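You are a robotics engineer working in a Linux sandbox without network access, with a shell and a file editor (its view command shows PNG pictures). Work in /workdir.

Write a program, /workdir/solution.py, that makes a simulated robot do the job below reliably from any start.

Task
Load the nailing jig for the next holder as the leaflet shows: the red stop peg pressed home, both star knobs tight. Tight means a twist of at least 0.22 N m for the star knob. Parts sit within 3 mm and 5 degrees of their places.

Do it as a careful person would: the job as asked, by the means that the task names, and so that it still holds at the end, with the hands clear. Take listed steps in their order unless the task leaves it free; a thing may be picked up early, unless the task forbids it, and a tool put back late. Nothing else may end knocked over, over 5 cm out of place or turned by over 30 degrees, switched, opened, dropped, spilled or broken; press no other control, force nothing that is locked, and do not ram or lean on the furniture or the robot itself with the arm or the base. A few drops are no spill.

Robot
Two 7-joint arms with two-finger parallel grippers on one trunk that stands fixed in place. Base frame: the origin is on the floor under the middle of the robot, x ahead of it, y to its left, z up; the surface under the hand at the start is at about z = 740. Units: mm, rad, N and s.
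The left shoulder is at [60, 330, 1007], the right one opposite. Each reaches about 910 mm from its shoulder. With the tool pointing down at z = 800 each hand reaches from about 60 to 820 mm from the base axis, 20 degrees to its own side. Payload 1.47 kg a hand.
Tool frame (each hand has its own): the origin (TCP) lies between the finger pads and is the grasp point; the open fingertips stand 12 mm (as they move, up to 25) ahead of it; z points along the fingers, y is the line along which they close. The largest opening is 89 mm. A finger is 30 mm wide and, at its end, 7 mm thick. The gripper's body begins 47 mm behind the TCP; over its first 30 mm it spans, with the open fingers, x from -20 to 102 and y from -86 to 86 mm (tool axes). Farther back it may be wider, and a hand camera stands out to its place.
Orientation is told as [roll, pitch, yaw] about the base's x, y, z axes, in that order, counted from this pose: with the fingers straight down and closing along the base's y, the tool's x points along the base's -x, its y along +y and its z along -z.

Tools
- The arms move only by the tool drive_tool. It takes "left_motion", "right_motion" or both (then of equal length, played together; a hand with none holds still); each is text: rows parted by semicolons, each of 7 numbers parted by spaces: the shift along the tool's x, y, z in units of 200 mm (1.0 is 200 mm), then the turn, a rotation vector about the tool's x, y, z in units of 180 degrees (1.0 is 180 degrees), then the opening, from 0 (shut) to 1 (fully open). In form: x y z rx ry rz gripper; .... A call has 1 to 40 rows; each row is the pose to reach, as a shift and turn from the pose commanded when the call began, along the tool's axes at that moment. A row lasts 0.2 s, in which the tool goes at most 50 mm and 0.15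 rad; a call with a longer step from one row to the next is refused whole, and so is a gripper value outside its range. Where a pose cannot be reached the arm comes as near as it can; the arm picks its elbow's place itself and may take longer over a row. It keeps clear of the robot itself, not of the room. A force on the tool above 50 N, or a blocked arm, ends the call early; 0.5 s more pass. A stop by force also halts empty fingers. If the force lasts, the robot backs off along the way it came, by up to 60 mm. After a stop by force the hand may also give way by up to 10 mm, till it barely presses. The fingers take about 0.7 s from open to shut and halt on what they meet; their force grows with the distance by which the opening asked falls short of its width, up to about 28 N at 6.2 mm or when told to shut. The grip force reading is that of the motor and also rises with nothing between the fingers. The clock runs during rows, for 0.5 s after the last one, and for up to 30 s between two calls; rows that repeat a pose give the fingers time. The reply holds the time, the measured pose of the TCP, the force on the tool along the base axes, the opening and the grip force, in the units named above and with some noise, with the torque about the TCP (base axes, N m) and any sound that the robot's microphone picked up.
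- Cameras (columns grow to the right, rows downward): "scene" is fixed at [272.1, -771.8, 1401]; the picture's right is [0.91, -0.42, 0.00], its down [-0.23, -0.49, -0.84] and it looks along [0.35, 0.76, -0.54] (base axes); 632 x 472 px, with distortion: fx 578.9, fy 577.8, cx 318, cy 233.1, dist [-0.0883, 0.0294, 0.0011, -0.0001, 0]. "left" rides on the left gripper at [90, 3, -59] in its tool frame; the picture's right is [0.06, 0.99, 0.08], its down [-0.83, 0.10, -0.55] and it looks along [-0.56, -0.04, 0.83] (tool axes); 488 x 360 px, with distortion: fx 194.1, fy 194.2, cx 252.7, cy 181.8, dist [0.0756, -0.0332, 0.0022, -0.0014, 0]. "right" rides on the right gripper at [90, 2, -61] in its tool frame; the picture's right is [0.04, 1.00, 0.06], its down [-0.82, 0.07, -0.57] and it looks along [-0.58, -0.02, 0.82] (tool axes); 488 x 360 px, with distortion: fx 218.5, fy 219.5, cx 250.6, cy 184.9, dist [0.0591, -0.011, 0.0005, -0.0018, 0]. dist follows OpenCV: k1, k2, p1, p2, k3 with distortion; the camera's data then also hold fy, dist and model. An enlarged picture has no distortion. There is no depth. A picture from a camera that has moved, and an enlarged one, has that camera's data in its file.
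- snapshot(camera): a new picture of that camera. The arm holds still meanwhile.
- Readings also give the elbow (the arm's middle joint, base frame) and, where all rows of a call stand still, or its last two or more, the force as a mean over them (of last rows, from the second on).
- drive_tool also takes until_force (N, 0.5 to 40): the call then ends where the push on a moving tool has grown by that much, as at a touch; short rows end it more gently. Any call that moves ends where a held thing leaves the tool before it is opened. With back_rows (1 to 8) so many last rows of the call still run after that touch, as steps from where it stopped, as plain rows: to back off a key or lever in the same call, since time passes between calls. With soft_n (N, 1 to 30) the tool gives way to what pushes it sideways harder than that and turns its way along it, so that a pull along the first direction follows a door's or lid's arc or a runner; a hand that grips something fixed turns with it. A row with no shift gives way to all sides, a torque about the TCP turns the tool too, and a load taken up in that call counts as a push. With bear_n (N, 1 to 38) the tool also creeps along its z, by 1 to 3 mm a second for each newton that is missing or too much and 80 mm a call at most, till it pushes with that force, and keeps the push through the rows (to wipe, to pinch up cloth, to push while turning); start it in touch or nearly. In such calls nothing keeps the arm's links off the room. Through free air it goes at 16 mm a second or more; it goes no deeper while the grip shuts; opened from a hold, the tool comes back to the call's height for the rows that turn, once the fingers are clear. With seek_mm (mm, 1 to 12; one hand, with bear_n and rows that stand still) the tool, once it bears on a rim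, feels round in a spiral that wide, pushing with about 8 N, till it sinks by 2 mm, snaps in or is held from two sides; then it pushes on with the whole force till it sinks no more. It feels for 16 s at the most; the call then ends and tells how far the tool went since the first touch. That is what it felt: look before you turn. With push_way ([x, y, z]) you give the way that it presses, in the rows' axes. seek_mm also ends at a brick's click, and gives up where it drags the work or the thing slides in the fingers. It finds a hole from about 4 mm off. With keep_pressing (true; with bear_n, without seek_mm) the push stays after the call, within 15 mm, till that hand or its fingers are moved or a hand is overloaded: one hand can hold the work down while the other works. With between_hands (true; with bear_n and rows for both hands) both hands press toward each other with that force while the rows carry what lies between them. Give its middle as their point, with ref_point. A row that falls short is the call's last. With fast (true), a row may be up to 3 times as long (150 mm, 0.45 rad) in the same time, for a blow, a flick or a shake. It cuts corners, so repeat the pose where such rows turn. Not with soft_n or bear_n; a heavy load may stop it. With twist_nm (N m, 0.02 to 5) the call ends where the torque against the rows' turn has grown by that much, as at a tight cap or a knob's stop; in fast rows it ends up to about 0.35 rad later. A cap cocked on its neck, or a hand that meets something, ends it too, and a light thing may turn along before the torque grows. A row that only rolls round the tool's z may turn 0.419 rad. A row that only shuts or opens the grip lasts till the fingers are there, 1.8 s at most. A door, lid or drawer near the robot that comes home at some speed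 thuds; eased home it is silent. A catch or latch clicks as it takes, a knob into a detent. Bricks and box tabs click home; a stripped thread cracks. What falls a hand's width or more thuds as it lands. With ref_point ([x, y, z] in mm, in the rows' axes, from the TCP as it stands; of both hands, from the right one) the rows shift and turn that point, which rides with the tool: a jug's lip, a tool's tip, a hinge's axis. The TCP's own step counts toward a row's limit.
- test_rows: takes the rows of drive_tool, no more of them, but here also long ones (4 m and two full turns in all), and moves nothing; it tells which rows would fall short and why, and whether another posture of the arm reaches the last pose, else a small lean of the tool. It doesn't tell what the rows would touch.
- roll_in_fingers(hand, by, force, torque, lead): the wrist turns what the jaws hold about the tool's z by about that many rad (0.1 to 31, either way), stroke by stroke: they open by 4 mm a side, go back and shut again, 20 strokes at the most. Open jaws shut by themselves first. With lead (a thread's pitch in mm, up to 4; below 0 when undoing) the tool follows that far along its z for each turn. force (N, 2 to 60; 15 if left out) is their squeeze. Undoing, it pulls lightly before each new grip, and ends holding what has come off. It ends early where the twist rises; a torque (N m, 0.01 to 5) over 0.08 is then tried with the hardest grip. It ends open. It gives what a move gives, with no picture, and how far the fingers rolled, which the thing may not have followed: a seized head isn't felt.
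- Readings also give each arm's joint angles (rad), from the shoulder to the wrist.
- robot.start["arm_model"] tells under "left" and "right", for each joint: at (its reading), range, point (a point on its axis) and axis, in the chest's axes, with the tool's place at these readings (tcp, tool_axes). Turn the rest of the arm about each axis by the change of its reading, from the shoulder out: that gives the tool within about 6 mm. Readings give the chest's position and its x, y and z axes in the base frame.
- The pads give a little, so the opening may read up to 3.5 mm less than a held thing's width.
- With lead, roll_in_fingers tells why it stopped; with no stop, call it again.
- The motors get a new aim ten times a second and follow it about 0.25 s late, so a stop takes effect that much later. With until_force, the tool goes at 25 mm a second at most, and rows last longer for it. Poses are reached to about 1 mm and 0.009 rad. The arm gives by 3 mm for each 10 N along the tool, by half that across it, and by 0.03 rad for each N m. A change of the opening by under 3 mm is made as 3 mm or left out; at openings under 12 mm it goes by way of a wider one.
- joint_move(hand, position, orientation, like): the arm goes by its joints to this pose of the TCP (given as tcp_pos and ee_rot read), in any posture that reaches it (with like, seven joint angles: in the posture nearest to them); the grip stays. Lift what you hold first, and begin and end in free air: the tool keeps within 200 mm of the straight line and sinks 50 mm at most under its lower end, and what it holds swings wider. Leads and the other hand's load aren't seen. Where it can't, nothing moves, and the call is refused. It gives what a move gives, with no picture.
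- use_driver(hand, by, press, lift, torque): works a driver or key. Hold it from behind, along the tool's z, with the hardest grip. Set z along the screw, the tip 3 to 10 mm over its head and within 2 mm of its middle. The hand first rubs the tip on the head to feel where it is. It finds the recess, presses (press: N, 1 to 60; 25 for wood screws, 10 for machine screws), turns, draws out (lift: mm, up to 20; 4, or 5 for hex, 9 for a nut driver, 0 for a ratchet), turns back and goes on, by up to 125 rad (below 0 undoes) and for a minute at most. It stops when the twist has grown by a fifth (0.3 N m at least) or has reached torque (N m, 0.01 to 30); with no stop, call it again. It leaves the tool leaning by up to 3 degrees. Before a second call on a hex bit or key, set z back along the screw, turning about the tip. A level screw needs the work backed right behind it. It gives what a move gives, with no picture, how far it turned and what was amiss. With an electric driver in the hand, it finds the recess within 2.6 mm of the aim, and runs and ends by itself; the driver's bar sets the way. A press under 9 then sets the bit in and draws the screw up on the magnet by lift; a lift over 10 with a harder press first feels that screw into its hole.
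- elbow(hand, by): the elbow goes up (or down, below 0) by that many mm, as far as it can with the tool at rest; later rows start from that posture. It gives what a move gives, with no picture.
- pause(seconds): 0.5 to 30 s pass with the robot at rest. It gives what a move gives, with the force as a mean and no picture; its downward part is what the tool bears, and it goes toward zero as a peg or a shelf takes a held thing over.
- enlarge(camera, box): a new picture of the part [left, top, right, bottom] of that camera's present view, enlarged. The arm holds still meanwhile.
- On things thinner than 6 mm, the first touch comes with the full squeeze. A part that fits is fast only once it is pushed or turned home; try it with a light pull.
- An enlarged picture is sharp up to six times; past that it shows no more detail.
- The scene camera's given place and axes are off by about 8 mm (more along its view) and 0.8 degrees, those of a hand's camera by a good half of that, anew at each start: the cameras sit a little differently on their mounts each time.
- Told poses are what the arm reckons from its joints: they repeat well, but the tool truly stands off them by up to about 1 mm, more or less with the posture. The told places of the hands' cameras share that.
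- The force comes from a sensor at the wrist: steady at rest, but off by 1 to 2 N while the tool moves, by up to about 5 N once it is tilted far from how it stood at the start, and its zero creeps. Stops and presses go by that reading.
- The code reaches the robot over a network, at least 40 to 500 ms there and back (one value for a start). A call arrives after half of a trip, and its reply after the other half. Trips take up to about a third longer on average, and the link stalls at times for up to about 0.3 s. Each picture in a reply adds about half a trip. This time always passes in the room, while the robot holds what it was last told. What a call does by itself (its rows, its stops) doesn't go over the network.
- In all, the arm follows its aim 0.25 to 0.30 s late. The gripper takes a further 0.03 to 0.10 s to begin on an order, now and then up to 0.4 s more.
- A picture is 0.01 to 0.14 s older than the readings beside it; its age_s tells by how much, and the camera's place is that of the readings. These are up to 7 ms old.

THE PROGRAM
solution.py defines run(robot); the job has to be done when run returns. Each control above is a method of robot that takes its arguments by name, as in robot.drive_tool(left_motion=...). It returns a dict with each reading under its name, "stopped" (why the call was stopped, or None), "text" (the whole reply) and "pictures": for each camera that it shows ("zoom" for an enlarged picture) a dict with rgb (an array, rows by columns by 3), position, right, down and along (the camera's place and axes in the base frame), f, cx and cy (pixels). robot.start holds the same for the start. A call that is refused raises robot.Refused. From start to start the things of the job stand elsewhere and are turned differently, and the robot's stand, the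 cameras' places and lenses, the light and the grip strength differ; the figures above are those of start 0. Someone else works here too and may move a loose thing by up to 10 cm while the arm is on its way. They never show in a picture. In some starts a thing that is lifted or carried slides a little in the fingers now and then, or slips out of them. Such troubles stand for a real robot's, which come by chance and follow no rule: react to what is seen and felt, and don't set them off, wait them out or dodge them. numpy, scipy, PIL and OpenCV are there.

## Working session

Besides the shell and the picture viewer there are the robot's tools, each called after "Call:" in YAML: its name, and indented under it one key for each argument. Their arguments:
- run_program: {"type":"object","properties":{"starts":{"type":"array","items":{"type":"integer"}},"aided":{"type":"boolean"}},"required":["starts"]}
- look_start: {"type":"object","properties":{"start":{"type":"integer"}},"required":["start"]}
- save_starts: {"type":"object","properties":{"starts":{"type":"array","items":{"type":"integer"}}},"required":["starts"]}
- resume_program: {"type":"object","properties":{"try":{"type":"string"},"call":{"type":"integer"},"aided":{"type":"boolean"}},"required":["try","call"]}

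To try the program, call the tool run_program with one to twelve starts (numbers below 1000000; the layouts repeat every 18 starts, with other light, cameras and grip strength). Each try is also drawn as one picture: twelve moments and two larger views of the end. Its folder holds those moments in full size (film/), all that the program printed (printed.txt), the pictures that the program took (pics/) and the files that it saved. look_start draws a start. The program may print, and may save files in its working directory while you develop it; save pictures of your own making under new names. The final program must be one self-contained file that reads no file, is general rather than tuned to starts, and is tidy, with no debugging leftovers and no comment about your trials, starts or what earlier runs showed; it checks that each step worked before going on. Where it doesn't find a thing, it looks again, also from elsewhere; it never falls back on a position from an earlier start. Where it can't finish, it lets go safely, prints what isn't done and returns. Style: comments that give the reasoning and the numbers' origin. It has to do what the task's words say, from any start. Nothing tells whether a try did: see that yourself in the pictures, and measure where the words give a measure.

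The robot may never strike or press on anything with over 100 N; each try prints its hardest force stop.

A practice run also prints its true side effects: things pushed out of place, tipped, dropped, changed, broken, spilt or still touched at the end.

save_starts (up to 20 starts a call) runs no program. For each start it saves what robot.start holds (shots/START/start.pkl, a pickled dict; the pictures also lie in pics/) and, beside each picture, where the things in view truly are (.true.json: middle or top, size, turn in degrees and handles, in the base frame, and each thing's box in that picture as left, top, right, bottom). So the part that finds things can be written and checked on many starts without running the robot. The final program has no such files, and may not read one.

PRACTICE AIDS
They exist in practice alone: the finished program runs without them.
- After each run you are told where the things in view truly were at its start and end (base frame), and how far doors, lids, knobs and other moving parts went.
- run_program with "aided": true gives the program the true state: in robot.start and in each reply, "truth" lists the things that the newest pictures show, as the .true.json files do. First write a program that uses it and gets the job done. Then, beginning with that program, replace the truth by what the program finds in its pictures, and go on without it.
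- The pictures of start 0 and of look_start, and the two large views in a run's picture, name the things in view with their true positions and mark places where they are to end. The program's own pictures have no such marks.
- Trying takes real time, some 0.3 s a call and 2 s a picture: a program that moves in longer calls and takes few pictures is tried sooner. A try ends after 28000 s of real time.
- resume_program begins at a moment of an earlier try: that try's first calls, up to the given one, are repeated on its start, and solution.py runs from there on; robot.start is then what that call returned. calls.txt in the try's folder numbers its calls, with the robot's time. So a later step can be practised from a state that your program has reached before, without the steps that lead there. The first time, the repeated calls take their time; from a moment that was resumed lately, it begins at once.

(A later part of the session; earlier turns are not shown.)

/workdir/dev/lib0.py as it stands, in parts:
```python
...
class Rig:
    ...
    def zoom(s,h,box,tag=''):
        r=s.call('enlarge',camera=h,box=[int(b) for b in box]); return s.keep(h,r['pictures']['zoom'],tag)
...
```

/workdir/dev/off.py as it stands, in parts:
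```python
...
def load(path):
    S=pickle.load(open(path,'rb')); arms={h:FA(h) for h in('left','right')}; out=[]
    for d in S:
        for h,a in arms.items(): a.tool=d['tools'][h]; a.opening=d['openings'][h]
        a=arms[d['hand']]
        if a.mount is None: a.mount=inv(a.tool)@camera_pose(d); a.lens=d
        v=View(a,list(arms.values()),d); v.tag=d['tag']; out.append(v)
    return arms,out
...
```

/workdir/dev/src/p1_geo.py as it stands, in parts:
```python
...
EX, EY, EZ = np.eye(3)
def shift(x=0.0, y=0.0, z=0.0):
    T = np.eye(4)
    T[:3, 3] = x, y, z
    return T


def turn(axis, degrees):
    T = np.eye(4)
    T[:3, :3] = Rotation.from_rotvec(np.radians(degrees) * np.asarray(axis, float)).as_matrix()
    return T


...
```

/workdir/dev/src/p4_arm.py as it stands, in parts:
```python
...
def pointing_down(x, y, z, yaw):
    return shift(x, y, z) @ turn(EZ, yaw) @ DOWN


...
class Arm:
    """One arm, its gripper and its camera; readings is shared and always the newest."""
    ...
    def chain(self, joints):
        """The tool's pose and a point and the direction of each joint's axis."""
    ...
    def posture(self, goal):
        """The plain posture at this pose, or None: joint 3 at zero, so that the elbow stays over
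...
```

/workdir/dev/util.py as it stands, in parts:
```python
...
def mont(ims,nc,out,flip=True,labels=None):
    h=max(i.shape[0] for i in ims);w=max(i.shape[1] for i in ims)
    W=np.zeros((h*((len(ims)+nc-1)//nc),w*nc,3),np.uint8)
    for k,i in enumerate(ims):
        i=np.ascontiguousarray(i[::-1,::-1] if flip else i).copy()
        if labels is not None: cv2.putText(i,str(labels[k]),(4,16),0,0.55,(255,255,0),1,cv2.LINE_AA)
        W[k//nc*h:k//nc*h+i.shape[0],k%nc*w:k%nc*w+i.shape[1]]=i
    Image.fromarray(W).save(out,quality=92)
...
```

View /workdir/start0/pics/000_scene.png

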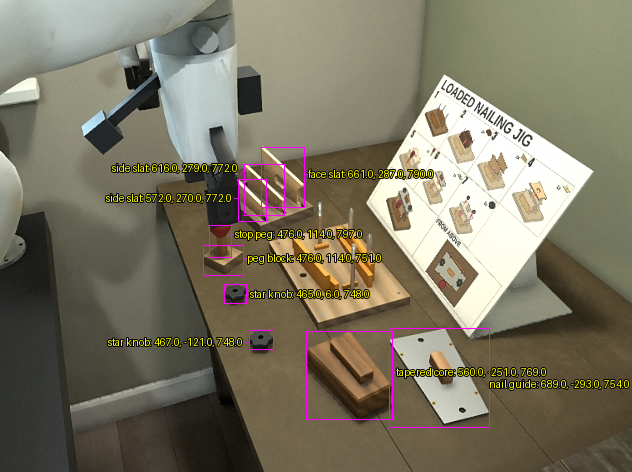

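```bash
cd /workdir; python -c "
import json
d=json.load(open('shots/0/pics/000_scene.true.json'))
print({k:v for k,v in d.items() if k!='things'})
for t in d['things']: print(t)
"; ls pics runs runs/002* runs/002*/pics | head -80; cat dev/e5.py
```

```text
{'time_s': 0.0}
{'name': 'side slat', 'centre': [616.0, 279.0, 772.0], 'size': [157.0, 8.0, 66.0], 'yaw': -78.0, 'tilt': 7, 'foot_top_z': [729.0, 814.0], 'box': [244, 164, 284, 215]}
{'name': 'side slat', 'centre': [572.0, 270.0, 772.0], 'size': [157.0, 8.0, 66.0], 'yaw': -78.0, 'tilt': 7, 'foot_top_z': [729.0, 814.0], 'box': [238, 179, 266, 221]}
{'name': 'tapered core', 'centre': [560.0, -251.0, 769.0], 'size': [121.0, 77.0, 59.0], 'yaw': -83.0, 'tilt': 0, 'foot_top_z': [740.0, 798.0], 'box': [306, 331, 392, 419]}
{'name': 'face slat', 'centre': [661.0, 287.0, 790.0], 'size': [159.0, 97.0, 8.0], 'yaw': -78.0, 'tilt': 90, 'foot_top_z': [735.0, 845.0], 'box': [261, 147, 304, 207]}
{'name': 'nail guide', 'centre': [689.0, -293.0, 754.0], 'size': [174.0, 97.0, 28.0], 'yaw': -99.0, 'tilt': 0, 'foot_top_z': [740.0, 768.0], 'box': [389, 328, 489, 427]}
{'name': 'stop peg', 'centre': [476.0, 114.0, 797.0], 'size': [39.0, 39.0, 97.0], 'yaw': 86.0, 'tilt': 0, 'foot_top_z': [749.0, 846.0], 'box': [209, 225, 231, 257]}
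{'name': 'star knob', 'centre': [465.0, 6.0, 748.0], 'size': [36.0, 36.0, 17.0], 'yaw': -91.0, 'tilt': 0, 'foot_top_z': [740.0, 757.0], 'box': [224, 284, 246, 303]}
{'name': 'star knob', 'centre': [467.0, -121.0, 748.0], 'size': [36.0, 36.0, 17.0], 'yaw': -114.0, 'tilt': 0, 'foot_top_z': [740.0, 757.0], 'box': [249, 330, 273, 349]}
{'name': 'peg block', 'centre': [476.0, 114.0, 751.0], 'size': [52.0, 52.0, 22.0], 'yaw': -60.0, 'tilt': 0, 'foot_top_z': [740.0, 762.0], 'box': [203, 245, 243, 275]}
pics:

runs:
002_start0
003_start0
004_start0
005_start0
006_start1
007_start0
007_start10
007_start11
007_start12
007_start2
007_start3
007_start4
007_start5
007_start6
007_start7
007_start8
007_start9
008_start0

runs/002_start0:
calls.txt
film
film.png
pics
printed.txt
solution.py

runs/002_start0/pics:
000_left.json
000_left.png
000_right.json
000_right.png
000_scene.json
000_scene.png
001_zoom.json
001_zoom.png
002_zoom.json
002_zoom.png
003_zoom.json
003_zoom.png
004_zoom.json
004_zoom.png
005_zoom.json
005_zoom.png
006_zoom.json
006_zoom.png
007_zoom.json
007_zoom.png
008_zoom.json
008_zoom.png
009_zoom.json
009_zoom.png


import pickle, time
def run(robot):
    np.set_printoptions(precision=2,suppress=True,linewidth=170)
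    R=dict(robot.start); arms=[Arm(robot,R,s) for s in('left','right')]; shots=[]
    def st(a,n,goal=None): print(n,a.side,'t',R['time'],'q',a.read('joint angles'),'e',(a.tool-goal)[:3,3],np.degrees(six_of(a.tool@inv(goal))[3:]),R['stopped'],[l for l in R['text'].split('\n') if not l.startswith(('left_','right_','chest','time','left joints','right joints'))])
    L,A=arms
    for a in arms:
        g=pointing_down(420,260*a.sign,1060,60*a.sign); t=time.time(); q=a.posture(g); print(q,time.time()-t); a.swing(g); st(a,'home',g)
    for r in (690,700,705,710,714):
        g=pointing_down(60+r*np.cos(.5),-330+r*np.sin(.5),930-40,-90)
        q=A.posture(g); print(r,q)
        if r==690: A.swing(shift(-10,0,40)@g)
        A.go(g); st(A,'reach',g)
    g=pointing_down(640,-10,900,-90); A.go(g); st(A,'back',g)
    for k in range(3): A.call('pause',seconds=.5); st(A,'pause',g)
    for k in range(4): A.go(g); st(A,'again',g)
    for k in range(6):
        A.call('drive_tool',right_motion='0.001 0 0 0 0 0 1'); st(A,'y+0.2',g)
    for k in range(6):
        A.call('drive_tool',right_motion='-0.001 0 0 0 0 0 1'); st(A,'y-0.2',g)
    for k in range(4):
        A.call('drive_tool',right_motion='0 0.002 0 0 0 0 1'); st(A,'x+0.4',g)
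    for k in range(4):
        A.call('drive_tool',right_motion='0 0 0.025 0 0 0 1',until_force=5); st(A,'z-5',g)
    g=pointing_down(420,-260,1060,-60); A.swing(g); st(A,'home',g)
    g=pointing_down(560,200,960,180); L.swing(g); st(L,'180',g)
    g=shift(560,60,960)@turn(EX,-90)@pointing_down(0,0,0,180); print(g[:3],L.posture(g)); L.swing(g); st(L,'level',g); print(L.read('elbow'))
    h=pointing_down(560-76,60-40,1040,0); A.swing(h); st(A,'over',h)
    h=pointing_down(560-76,60-40,965,0); A.go(h); st(A,'down',h)
    for a in arms: shots.append(a.call('snapshot',camera=a.side)['pictures'][a.side]['rgb'])
    shots.append(A.call('snapshot',camera='scene')['pictures']['scene']['rgb'])
    pickle.dump(shots,open('shots.pkl','wb'))
```

```bash
cd /workdir/dev; python -c "
from util import *
from PIL import Image
import glob
fs=sorted(glob.glob('../runs/002_start0/pics/*zoom.png'))
ims=[np.array(Image.open(f).convert('RGB')) for f in fs]
print(len(ims),[i.shape for i in ims])
mont(ims[:9],3,'a.png',flip=False,labels=[f[-12:] for f in fs])
"; cat ../runs/008_start0/printed.txt | cut -c1-330
```

```text
9 [(472, 632, 3), (472, 632, 3), (472, 632, 3), (472, 632, 3), (472, 632, 3), (472, 632, 3), (472, 632, 3), (472, 632, 3), (472, 632, 3)]
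[ 0.19 -0.38  0.    2.15 -0.    1.37 -1.9 ] 0.004657268524169922
home left t 2.9 q [ 0.2  -0.38 -0.01  2.15 -0.    1.37 -1.9 ] e [0.  0.7 0.2] [-0.06 -0.1   0.28] None []
[ 0.19 -0.38  0.    2.15  0.    1.37 -1.9 ] 0.004749774932861328
home right t 5.5 q [ 0.21 -0.38 -0.02  2.15 -0.    1.37 -1.9 ] e [-0.3  0.1 -0.5] [ 0.13  0.01 -0.16] None []
690 [ 0.5   0.91  0.    0.91 -0.    1.32 -1.07]
reach right t 11.0 q [ 0.5   0.91 -0.    0.92  0.    1.32 -1.07] e [ 0.37 -0.2  -0.9 ] [ 0.    0.   -0.01] None []
700 [ 0.5   0.99  0.    0.77 -0.    1.38 -1.07]
reach right t 12.1 q [ 0.5   0.98 -0.    0.78  0.    1.38 -1.07] e [-0.61  0.7  -0.1 ] [ 0.    0.   -0.01] None []
705 [ 0.5   1.04  0.    0.68 -0.    1.42 -1.07]
reach right t 13.4 q [ 0.5   1.04 -0.    0.68  0.    1.42 -1.07] e [ 0.5 -0.6 -0.2] [ 0.    0.   -0.01] None []
710 [ 0.5   1.12  0.    0.54 -0.    1.49 -1.07]
reach right t 14.6 q [ 0.5   1.11 -0.    0.55  0.    1.48 -1.07] e [-0.18  0.51  0.8 ] [ 0.11 -0.11 -0.01] None []
714 None
reach right t 16.5 q [ 0.46  1.19  0.17  0.41 -0.16  1.54 -1.04] e [-1.19 -1.61 -2.2 ] [-0.11 -0.    0.22] None []
back right t 18.0 q [ 0.42  0.76  0.14  1.14 -0.1   1.25 -1.01] e [0.7 1.7 1.7] [-0.11  0.   -0.3 ] None []
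pause right t 19.4 q [ 0.42  0.76  0.14  1.14 -0.1   1.25 -1.01] e [1.  1.8 1.6] [-0.11  0.11 -0.18] None []
pause right t 20.9 q [ 0.42  0.76  0.14  1.14 -0.1   1.25 -1.01] e [1.  1.8 1.6] [-0.11  0.11 -0.18] None []
pause right t 22.2 q [ 0.42  0.76  0.14  1.14 -0.1   1.25 -1.01] e [1.  1.9 1.6] [-0.11  0.11 -0.18] None []
again right t 23.4 q [ 0.42  0.75  0.14  1.15 -0.1   1.24 -1.01] e [-0.1 -0.1  0.3] [-0.11  0.11 -0.18] None []
again right t 24.5 q [ 0.41  0.75  0.15  1.17 -0.1   1.23 -1.02] e [ 0.6 -0.2  0.1] [ 0.29 -0.11  0.27] None []
again right t 25.6 q [ 0.42  0.76  0.14  1.15 -0.1   1.24 -1.01] e [ 0.4  0.  -0.4] [-0.11  0.11 -0.3 ] None []
again right t 26.7 q [ 0.42  0.75  0.14  1.15 -0.1   1.24 -1.02] e [ 0.1  0.2 -0.3] [-0.11  0.11  0.27] None []
y+0.2 right t 27.9 q [ 0.42  0.76  0.14  1.15 -0.1   1.24 -1.02] e [ 0.1  0.2 -0.3] [-0.11  0.11  0.27] None []
y+0.2 right t 29.1 q [ 0.42  0.75  0.14  1.16 -0.1   1.24 -1.02] e [-1.   0.6 -0.3] [-0.11  0.11  0.27] None []
y+0.2 right t 30.2 q [ 0.42  0.75  0.14  1.16 -0.1   1.24 -1.02] e [-0.9  0.5 -0.3] [-0.11  0.11  0.27] None []
y+0.2 right t 31.4 q [ 0.42  0.75  0.14  1.16 -0.1   1.24 -1.02] e [-0.9  0.5 -0.3] [-0.11  0.11  0.27] None []
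y+0.2 right t 32.6 q [ 0.42  0.75  0.14  1.16 -0.1   1.24 -1.02] e [-0.9  0.5 -0.3] [-0.11  0.11  0.27] None []
y+0.2 right t 33.6 q [ 0.42  0.76  0.14  1.15 -0.1   1.24 -1.02] e [-0.5  1.6 -0.5] [-0.11  0.11  0.27] None []
y-0.2 right t 34.8 q [ 0.42  0.76  0.14  1.15 -0.1   1.24 -1.02] e [-0.4  1.6 -0.4] [-0.11  0.11  0.27] None []
y-0.2 right t 36.8 q [ 0.42  0.75  0.14  1.16 -0.1   1.24 -1.02] e [-1.   0.8 -0.3] [-0.11  0.11  0.27] None []
y-0.2 right t 38.7 q [ 0.42  0.75  0.14  1.16 -0.1   1.24 -1.02] e [-1.1  0.8 -0.3] [-0.11  0.11  0.27] None []
y-0.2 right t 39.8 q [ 0.42  0.75  0.14  1.16 -0.1   1.24 -1.02] e [-1.1  0.8 -0.4] [-0.11  0.11  0.27] None []
y-0.2 right t 41.0 q [ 0.42  0.75  0.14  1.16 -0.1   1.24 -1.02] e [-1.1  0.8 -0.4] [-0.11  0.11  0.27] None []
y-0.2 right t 42.1 q [ 0.42  0.75  0.14  1.16 -0.1   1.24 -1.02] e [-1.1  0.8 -0.4] [-0.11  0.11  0.27] None []
x+0.4 right t 43.3 q [ 0.42  0.76  0.14  1.15 -0.1   1.24 -1.02] e [ 0.1  0.2 -0.4] [-0.11  0.11  0.27] None []
x+0.4 right t 44.5 q [ 0.42  0.76  0.14  1.15 -0.1   1.24 -1.02] e [ 0.   0.3 -0.3] [-0.11  0.11  0.27] None []
x+0.4 right t 45.6 q [ 0.41  0.76  0.14  1.15 -0.1   1.25 -1.02] e [ 0.9  0.  -0.2] [-0.11  0.11  0.27] None []
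x+0.4 right t 46.8 q [ 0.41  0.76  0.14  1.15 -0.1   1.24 -1.02] e [ 0.9  0.  -0.3] [-0.11  0.11  0.27] None []
z-5 right t 48.0 q [ 0.41  0.76  0.14  1.16 -0.11  1.24 -1.02] e [ 0.9  0.2 -4.8] [-0.11  0.11  0.27] None []
z-5 right t 49.1 q [ 0.41  0.77  0.14  1.16 -0.11  1.23 -1.02] e [ 1.5  0.3 -9.1] [-0.11 -0.    0.27] None []
z-5 right t 50.4 q [ 0.41  0.77  0.14  1.18 -0.11  1.21 -1.02] e [  1.1  -0.5 -14.7] [-0.23  0.11  0.27] None []
z-5 right t 51.5 q [ 0.41  0.77  0.14  1.18 -0.11  1.2  -1.02] e [  1.1  -0.4 -20.4] [-0.23  0.11  0.27] None []
home right t 54.0 q [ 0.21 -0.38 -0.02  2.15 -0.    1.37 -1.9 ] e [ 0.  -0.3 -0.2] [ 0.26 -0.11  0.07] None []
180 left t 57.5 q [ 0.2   0.16  0.06  1.87 -0.01  1.11  0.26] e [-0.1 -0.4 -0.2] [-0.11 -0.23  0.09] None []
[[  1.  -0.   0. 560.]
 [ -0.  -0.  -1.  60.]
 [  0.   1.  -0. 960.]] [ 0.05  0.48  0.    2.    1.61  1.54 -0.91]
level left t 60.5 q [ 0.06  0.48 -0.01  2.    1.61  1.54 -0.91] e [-0.2 -0.2  0.3] [-0.13 -0.11 -0.09] None []
[ 242.   320.2 1242. ]
over right t 63.2 q [ 0.65  0.25  0.05  1.51 -0.01  1.38 -2.44] e [ 0.5 -1.2  1.1] [-0.11  0.23 -0.23] None []
down right t 65.5 q [ 0.64  0.27  0.06  1.71 -0.02  1.16 -2.44] e [ 0.5  1.4 -0.7] [-0.11 -0.17  0.29] None []
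```

View /workdir/dev/a.png

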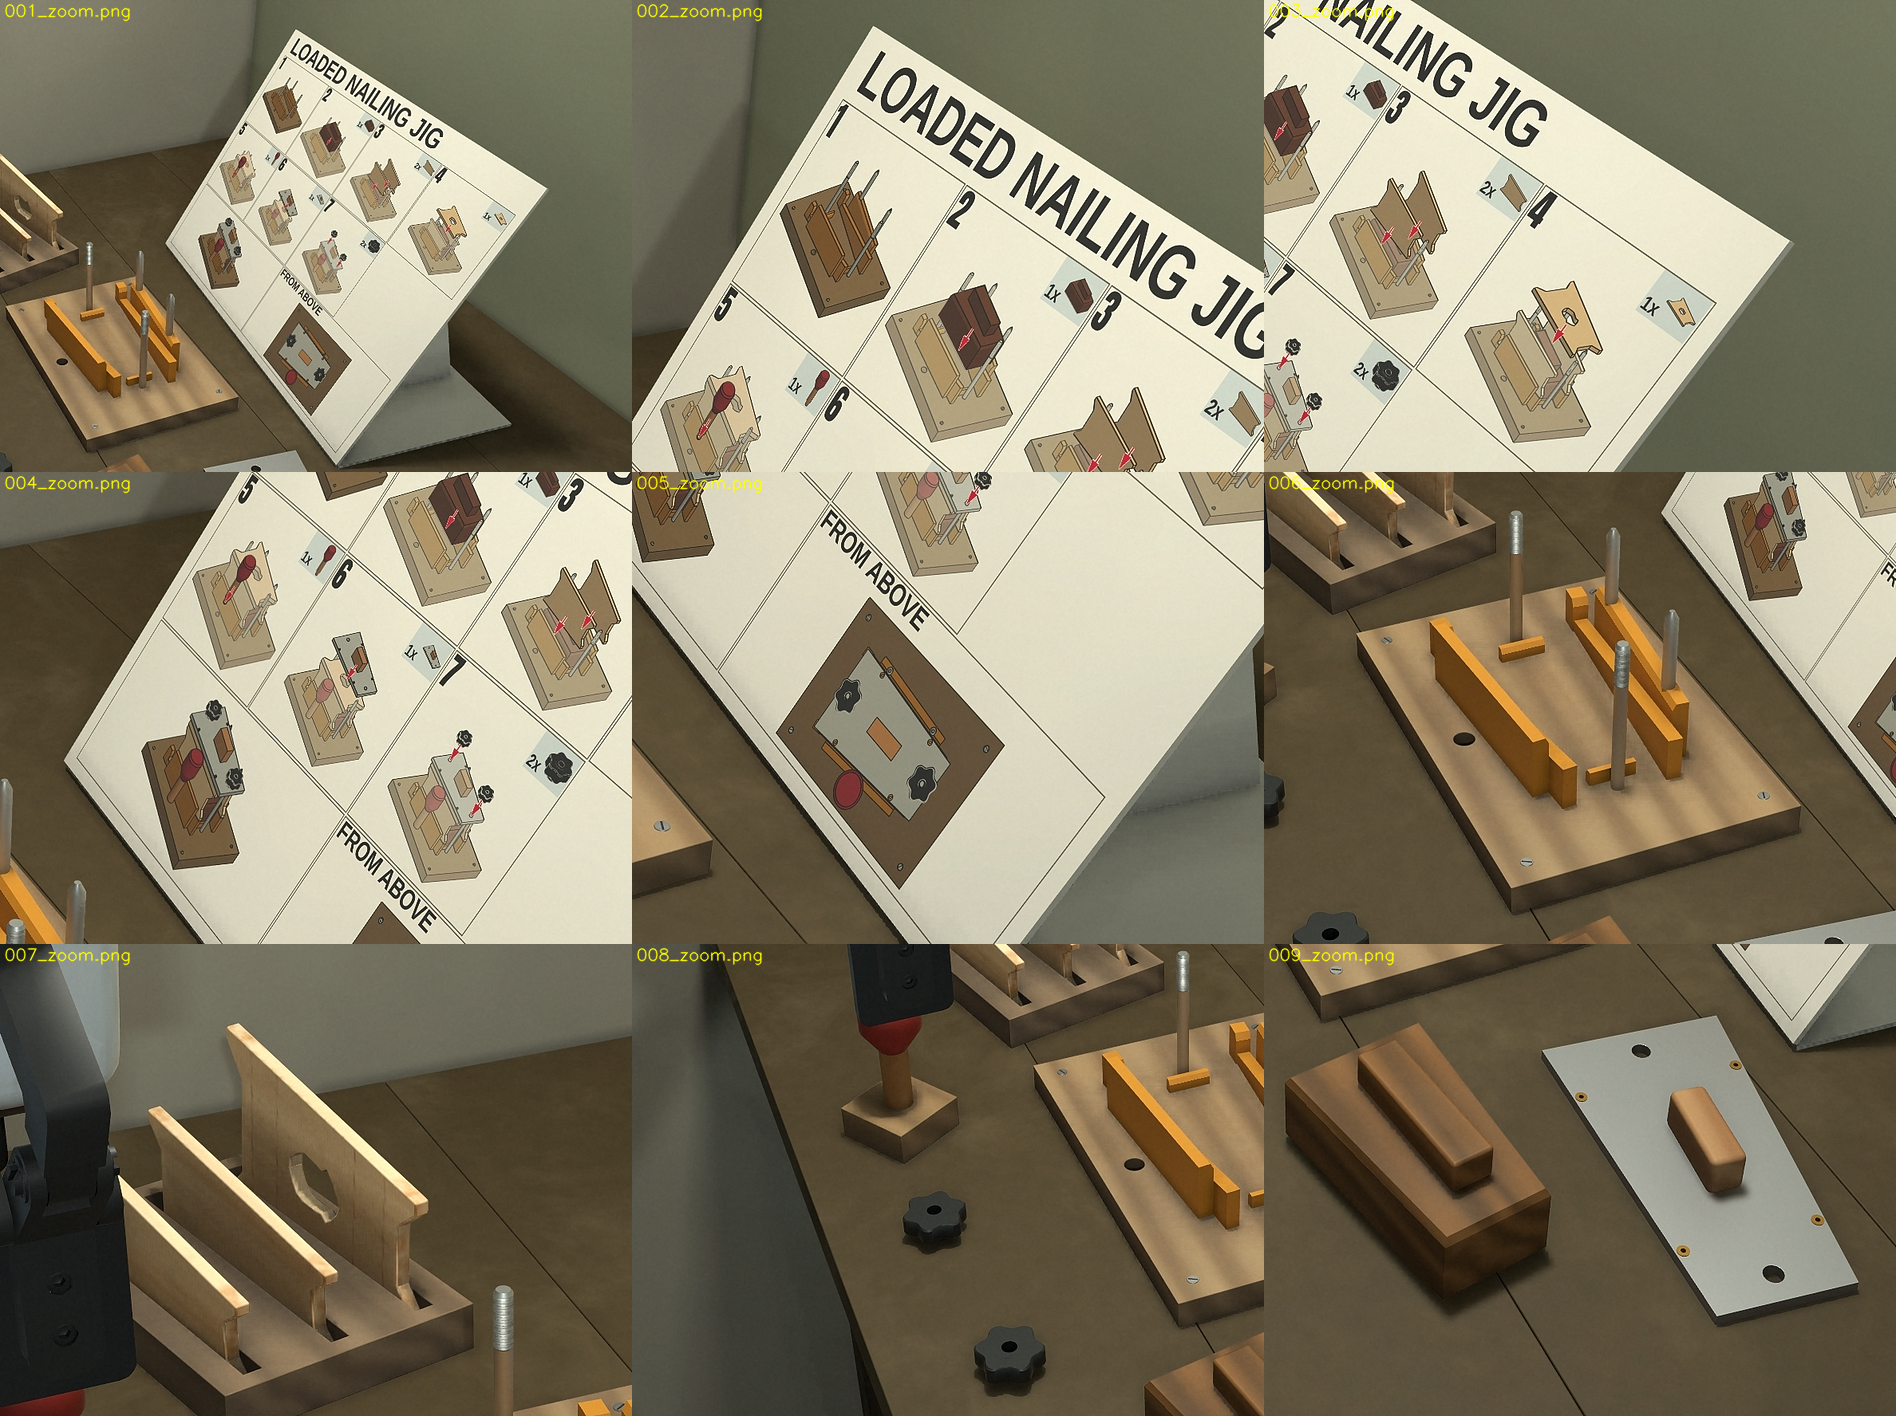

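```bash
cd /workdir; python -c "
import pickle
s=pickle.load(open('shots/0/start.pkl','rb'))
print(s.keys()); print(s['arm_model']['left']['range']); print(s['text'][:1500])
for i in range(18):
    s=pickle.load(open(f'shots/{i}/start.pkl','rb')); print(i,s['left_tcp_pos'],s['right_tcp_pos'],s['left_opening'],s['right_opening'],s['pictures']['left']['f'],s['pictures']['right']['f'],s['pictures']['left']['rgb'].shape)
"; head -20 runs/008_start0/calls.txt | cut -c1-200; sed -n 1,60p dev/e4.py
```

```text
dict_keys(['stopped', 'text', 'time', 'left_tcp_pos', 'left_ee_rot', 'left_ft_force', 'left_moment', 'left_opening', 'left_gripper_force', 'left_joint angles', 'left_elbow', 'right_tcp_pos', 'right_ee_rot', 'right_ft_force', 'right_moment', 'right_opening', 'right_gripper_force', 'right_joint angles', 'right_elbow', 'chest position', 'chest axes', 'pictures', 'arm_model'])
[[-3.05433, 3.05433], [-2.02458, 2.05949], [-3.05433, 3.05433], [-0.05236, 3.15905], [-3.05433, 3.05433], [-1.65806, 3.10669], [-3.05433, 3.05433]]
time: 0.0
left_tcp_pos: [377.5, 103.3, 1101.0]
left_ee_rot: [-0.002, 0.002, 0.002]
left_ft_force: [0.0, 0.0, 0.0]
left_moment: [0.0, 0.0, 0.0]
left_opening: 88.8
left_gripper_force: 0.1
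left_joint angles: [0.89, -0.302, -0.225, 1.957, -0.065, 1.48, -2.457]
left_elbow: [45.1, 367.1, 1301.9]
right_tcp_pos: [388.6, -251.5, 1106.1]
right_ee_rot: [0.0, 0.0, -0.002]
right_ft_force: [0.0, 0.0, 0.0]
right_moment: [0.0, 0.0, 0.0]
right_opening: 88.8
right_gripper_force: 0.1
right_joint angles: [1.491, -0.808, -0.771, 2.044, -0.534, 1.719, -2.328]
right_elbow: [81.1, -518.0, 1237.0]
chest position: [0.0, -0.1, 1007.0]
chest axes: [[1.0, -0.0005, 0.0], [0.0005, 1.0, 0.0], [0.0, 0.0, 1.0]]
0 [377.5, 103.3, 1101.0] [388.6, -251.5, 1106.1] 88.8 88.8 194.1 218.5 (360, 488, 3)
1 [377.1, 105.0, 1095.2] [363.8, -146.3, 1126.9] 89.0 89.0 177.6 209.9 (360, 488, 3)
2 [428.2, 174.1, 1066.1] [331.3, -208.8, 1125.5] 88.7 88.7 168.6 207.6 (360, 488, 3)
3 [427.9, 175.8, 1039.5] [355.5, -163.8, 1094.0] 88.7 88.7 206.0 222.1 (360, 488, 3)
4 [371.8, 123.4, 1117.0] [400.4, -232.6, 1049.3] 88.8 88.8 186.9 184.3 (360, 488, 3)
5 [442.9, 134.0, 1037.3] [459.8, -239.0, 1068.3] 88.9 88.9 203.2 210.2 (360, 488, 3)
6 [418.7, 197.2, 1047.9] [440.9, -142.1, 1054.3] 88.7 88.7 218.6 174.2 (360, 488, 3)
7 [373.1, 120.5, 1099.0] [435.9, -249.0, 1052.1] 88.8 88.8 209.2 209.8 (360, 488, 3)
8 [372.7, 120.3, 1119.6] [357.1, -161.2, 1113.2] 88.8 88.8 194.1 198.3 (360, 488, 3)
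9 [379.6, 96.9, 1108.7] [401.5, -230.0, 1045.5] 88.8 88.8 192.5 202.6 (360, 488, 3)
10 [375.2, 111.8, 1097.3] [356.0, -162.6, 1091.0] 88.8 88.8 202.8 208.3 (360, 488, 3)
11 [371.8, 123.3, 1104.1] [435.1, -245.0, 1067.2] 88.8 88.8 216.2 176.4 (360, 488, 3)
12 [458.8, 59.7, 998.9] [414.2, -310.5, 1021.8] 88.9 88.9 181.7 165.8 (360, 488, 3)
13 [450.0, 108.4, 1036.1] [423.0, -326.9, 1065.7] 88.7 88.7 208.8 188.6 (360, 488, 3)
14 [366.9, 135.9, 1097.9] [432.1, -164.8, 1065.2] 88.8 88.8 206.2 189.4 (360, 488, 3)
15 [372.0, 122.9, 1078.5] [377.7, -268.1, 1113.0] 88.8 88.8 181.8 211.6 (360, 488, 3)
16 [368.2, 131.9, 1098.2] [361.9, -150.6, 1108.3] 88.7 88.7 198.9 185.5 (360, 488, 3)
17 [375.2, 112.7, 1136.0] [345.8, -183.6, 1118.1] 88.8 88.8 169.4 220.9 (360, 488, 3)
1 0.3 s snapshot
2 0.8 s snapshot
3 2.9 s joint_move
4 5.5 s joint_move
5 8.8 s joint_move
6 11.0 s drive_tool
7 12.1 s drive_tool
8 13.4 s drive_tool
9 14.6 s drive_tool
10 16.5 s drive_tool
11 18.0 s drive_tool
12 19.4 s pause
13 20.9 s pause
14 22.2 s pause
15 23.4 s drive_tool
16 24.5 s drive_tool
17 25.6 s drive_tool
18 26.7 s drive_tool
19 27.9 s drive_tool
20 29.1 s drive_tool


import pickle, time
def run(robot):
    np.set_printoptions(precision=2,suppress=True,linewidth=170)
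    R=dict(robot.start); arms=[Arm(robot,R,s) for s in('left','right')]; shots=[]
    def keep(a,p,tag):
        d=dict(p); d.update(hand=a.side,tag=tag,tools={b.side:b.tool for b in arms},openings={b.side:b.opening for b in arms}); shots.append(d)
    def st(a,n,goal=None): n=='home' and print(n,a.side,'t',R['time'],'q',a.read('joint angles'),'elbow',a.read('elbow'),'miss',None if goal is None else np.array(a.miss(goal)),R['stopped'])
    for a in arms:
        g=pointing_down(500,200*a.sign,1060,0); st(a,'before'); a.straighten(g); st(a,'straight',g)
    for a in arms:
        keep(a,a.call('enlarge',camera=a.side,box=[0,0,488,360])['pictures']['zoom'],'survey')
        for y in ((60,280) if a.sign>0 else (-60,-280)):
            keep(a,a.enlarge([(x,y+dy,750) for x in(420,780) for dy in(-120,120)],0),'survey2')
        for s in(-1,1): keep(a,a.enlarge(apply(a.tool,[0,s*47,5]),22),'own')
    for a in arms:
        b=arms[a is arms[0]]
        b.go(pointing_down(400,300*b.sign,1060,60*b.sign))
        for yaw in (0,135,270):
            g=pointing_down(590,10*a.sign,970,yaw*a.sign); a.go(g); st(a,'go',g)
            keep(a,a.enlarge([(650+x,y,z) for x in(-100,100) for y in(-140,140) for z in(760,800)],10),'jig')
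        g=pointing_down(400,300*a.sign,1060,60*a.sign); a.go(g); st(a,'home',g)
    pickle.dump(shots,open('shots.pkl','wb'))
```

```bash
cd /workdir/dev; cat > t.py <<'E'
from off import *
st=pickle.load(open('../shots/0/start.pkl','rb'))
class R:
    def snapshot(s,camera): return st
rd=dict(st); L,A=[Arm(R(),rd,s) for s in('left','right')]
def path(a,p,q):
    j0,j1=a.posture(p),a.posture(q)
    P=np.array([a.chain(j0+(j1-j0)*t)[0][:3,3] for t in np.linspace(0,1,11)])
    S=np.linspace(P[0],P[-1],11); d=P-S
    print('dz',d[:,2].min().round(1),d[:,2].max().round(1),'side',np.linalg.norm(d[:,:2],axis=1).max().round(1),'xmax',P[:,0].max().round())
path(L,pointing_down(420,260,1060,60),pointing_down(620,280,900,100))
path(L,pointing_down(620,280,950,-78),pointing_down(690,0,950,90))
path(L,pointing_down(470,114,950,20),pointing_down(600,0,950,0))
path(L,pointing_down(430,60,900,20),pointing_down(684,5,900,0))
path(A,pointing_down(470,-300,900,-80),pointing_down(674,39,900,-90))
path(A,pointing_down(420,-260,1060,-60),pointing_down(750,-300,900,-90))
path(L,pointing_down(620,280,990,-78),shift(560,60,960)@turn(EX,-90)@pointing_down(0,0,0,180))
E
python t.py
```

```text
dz 0.0 19.5 side 10.9 xmax 620.0Traceback (most recent call last):
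  File "/workdir/dev/t.py", line 12, in <module>
    path(L,pointing_down(620,280,950,-78),pointing_down(690,0,950,90))
    ~~~~^^^^^^^^^^^^^^^^^^^^^^^^^^^^^^^^^^^^^^^^^^^^^^^^^^^^^^^^^^^^^^
  File "/workdir/dev/t.py", line 8, in path
    P=np.array([a.chain(j0+(j1-j0)*t)[0][:3,3] for t in np.linspace(0,1,11)])
                            ~~^~~
TypeError: unsupported operand type(s) for -: 'NoneType' and 'float'
```

```bash
cd /workdir/dev; sed -i 's/pointing_down(690,0,950,90)/pointing_down(660,0,950,90)/; s/pointing_down(674,39,900,-90)/pointing_down(664,39,900,-90)/; s/pointing_down(684,5,900,0)/pointing_down(674,5,900,0)/' t.py; python t.py
```

```text
dz 0.0 19.5 side 10.9 xmax 620.0
dz 0.0 8.2 side 29.4 xmax 673.0
dz 0.0 11.1 side 8.8 xmax 600.0
dz 0.0 21.1 side 30.4 xmax 674.0
dz 0.0 38.5 side 73.8 xmax 674.0
dz 0.0 54.2 side 30.5 xmax 750.0
dz -51.6 0.0 side 66.9 xmax 620.0
```

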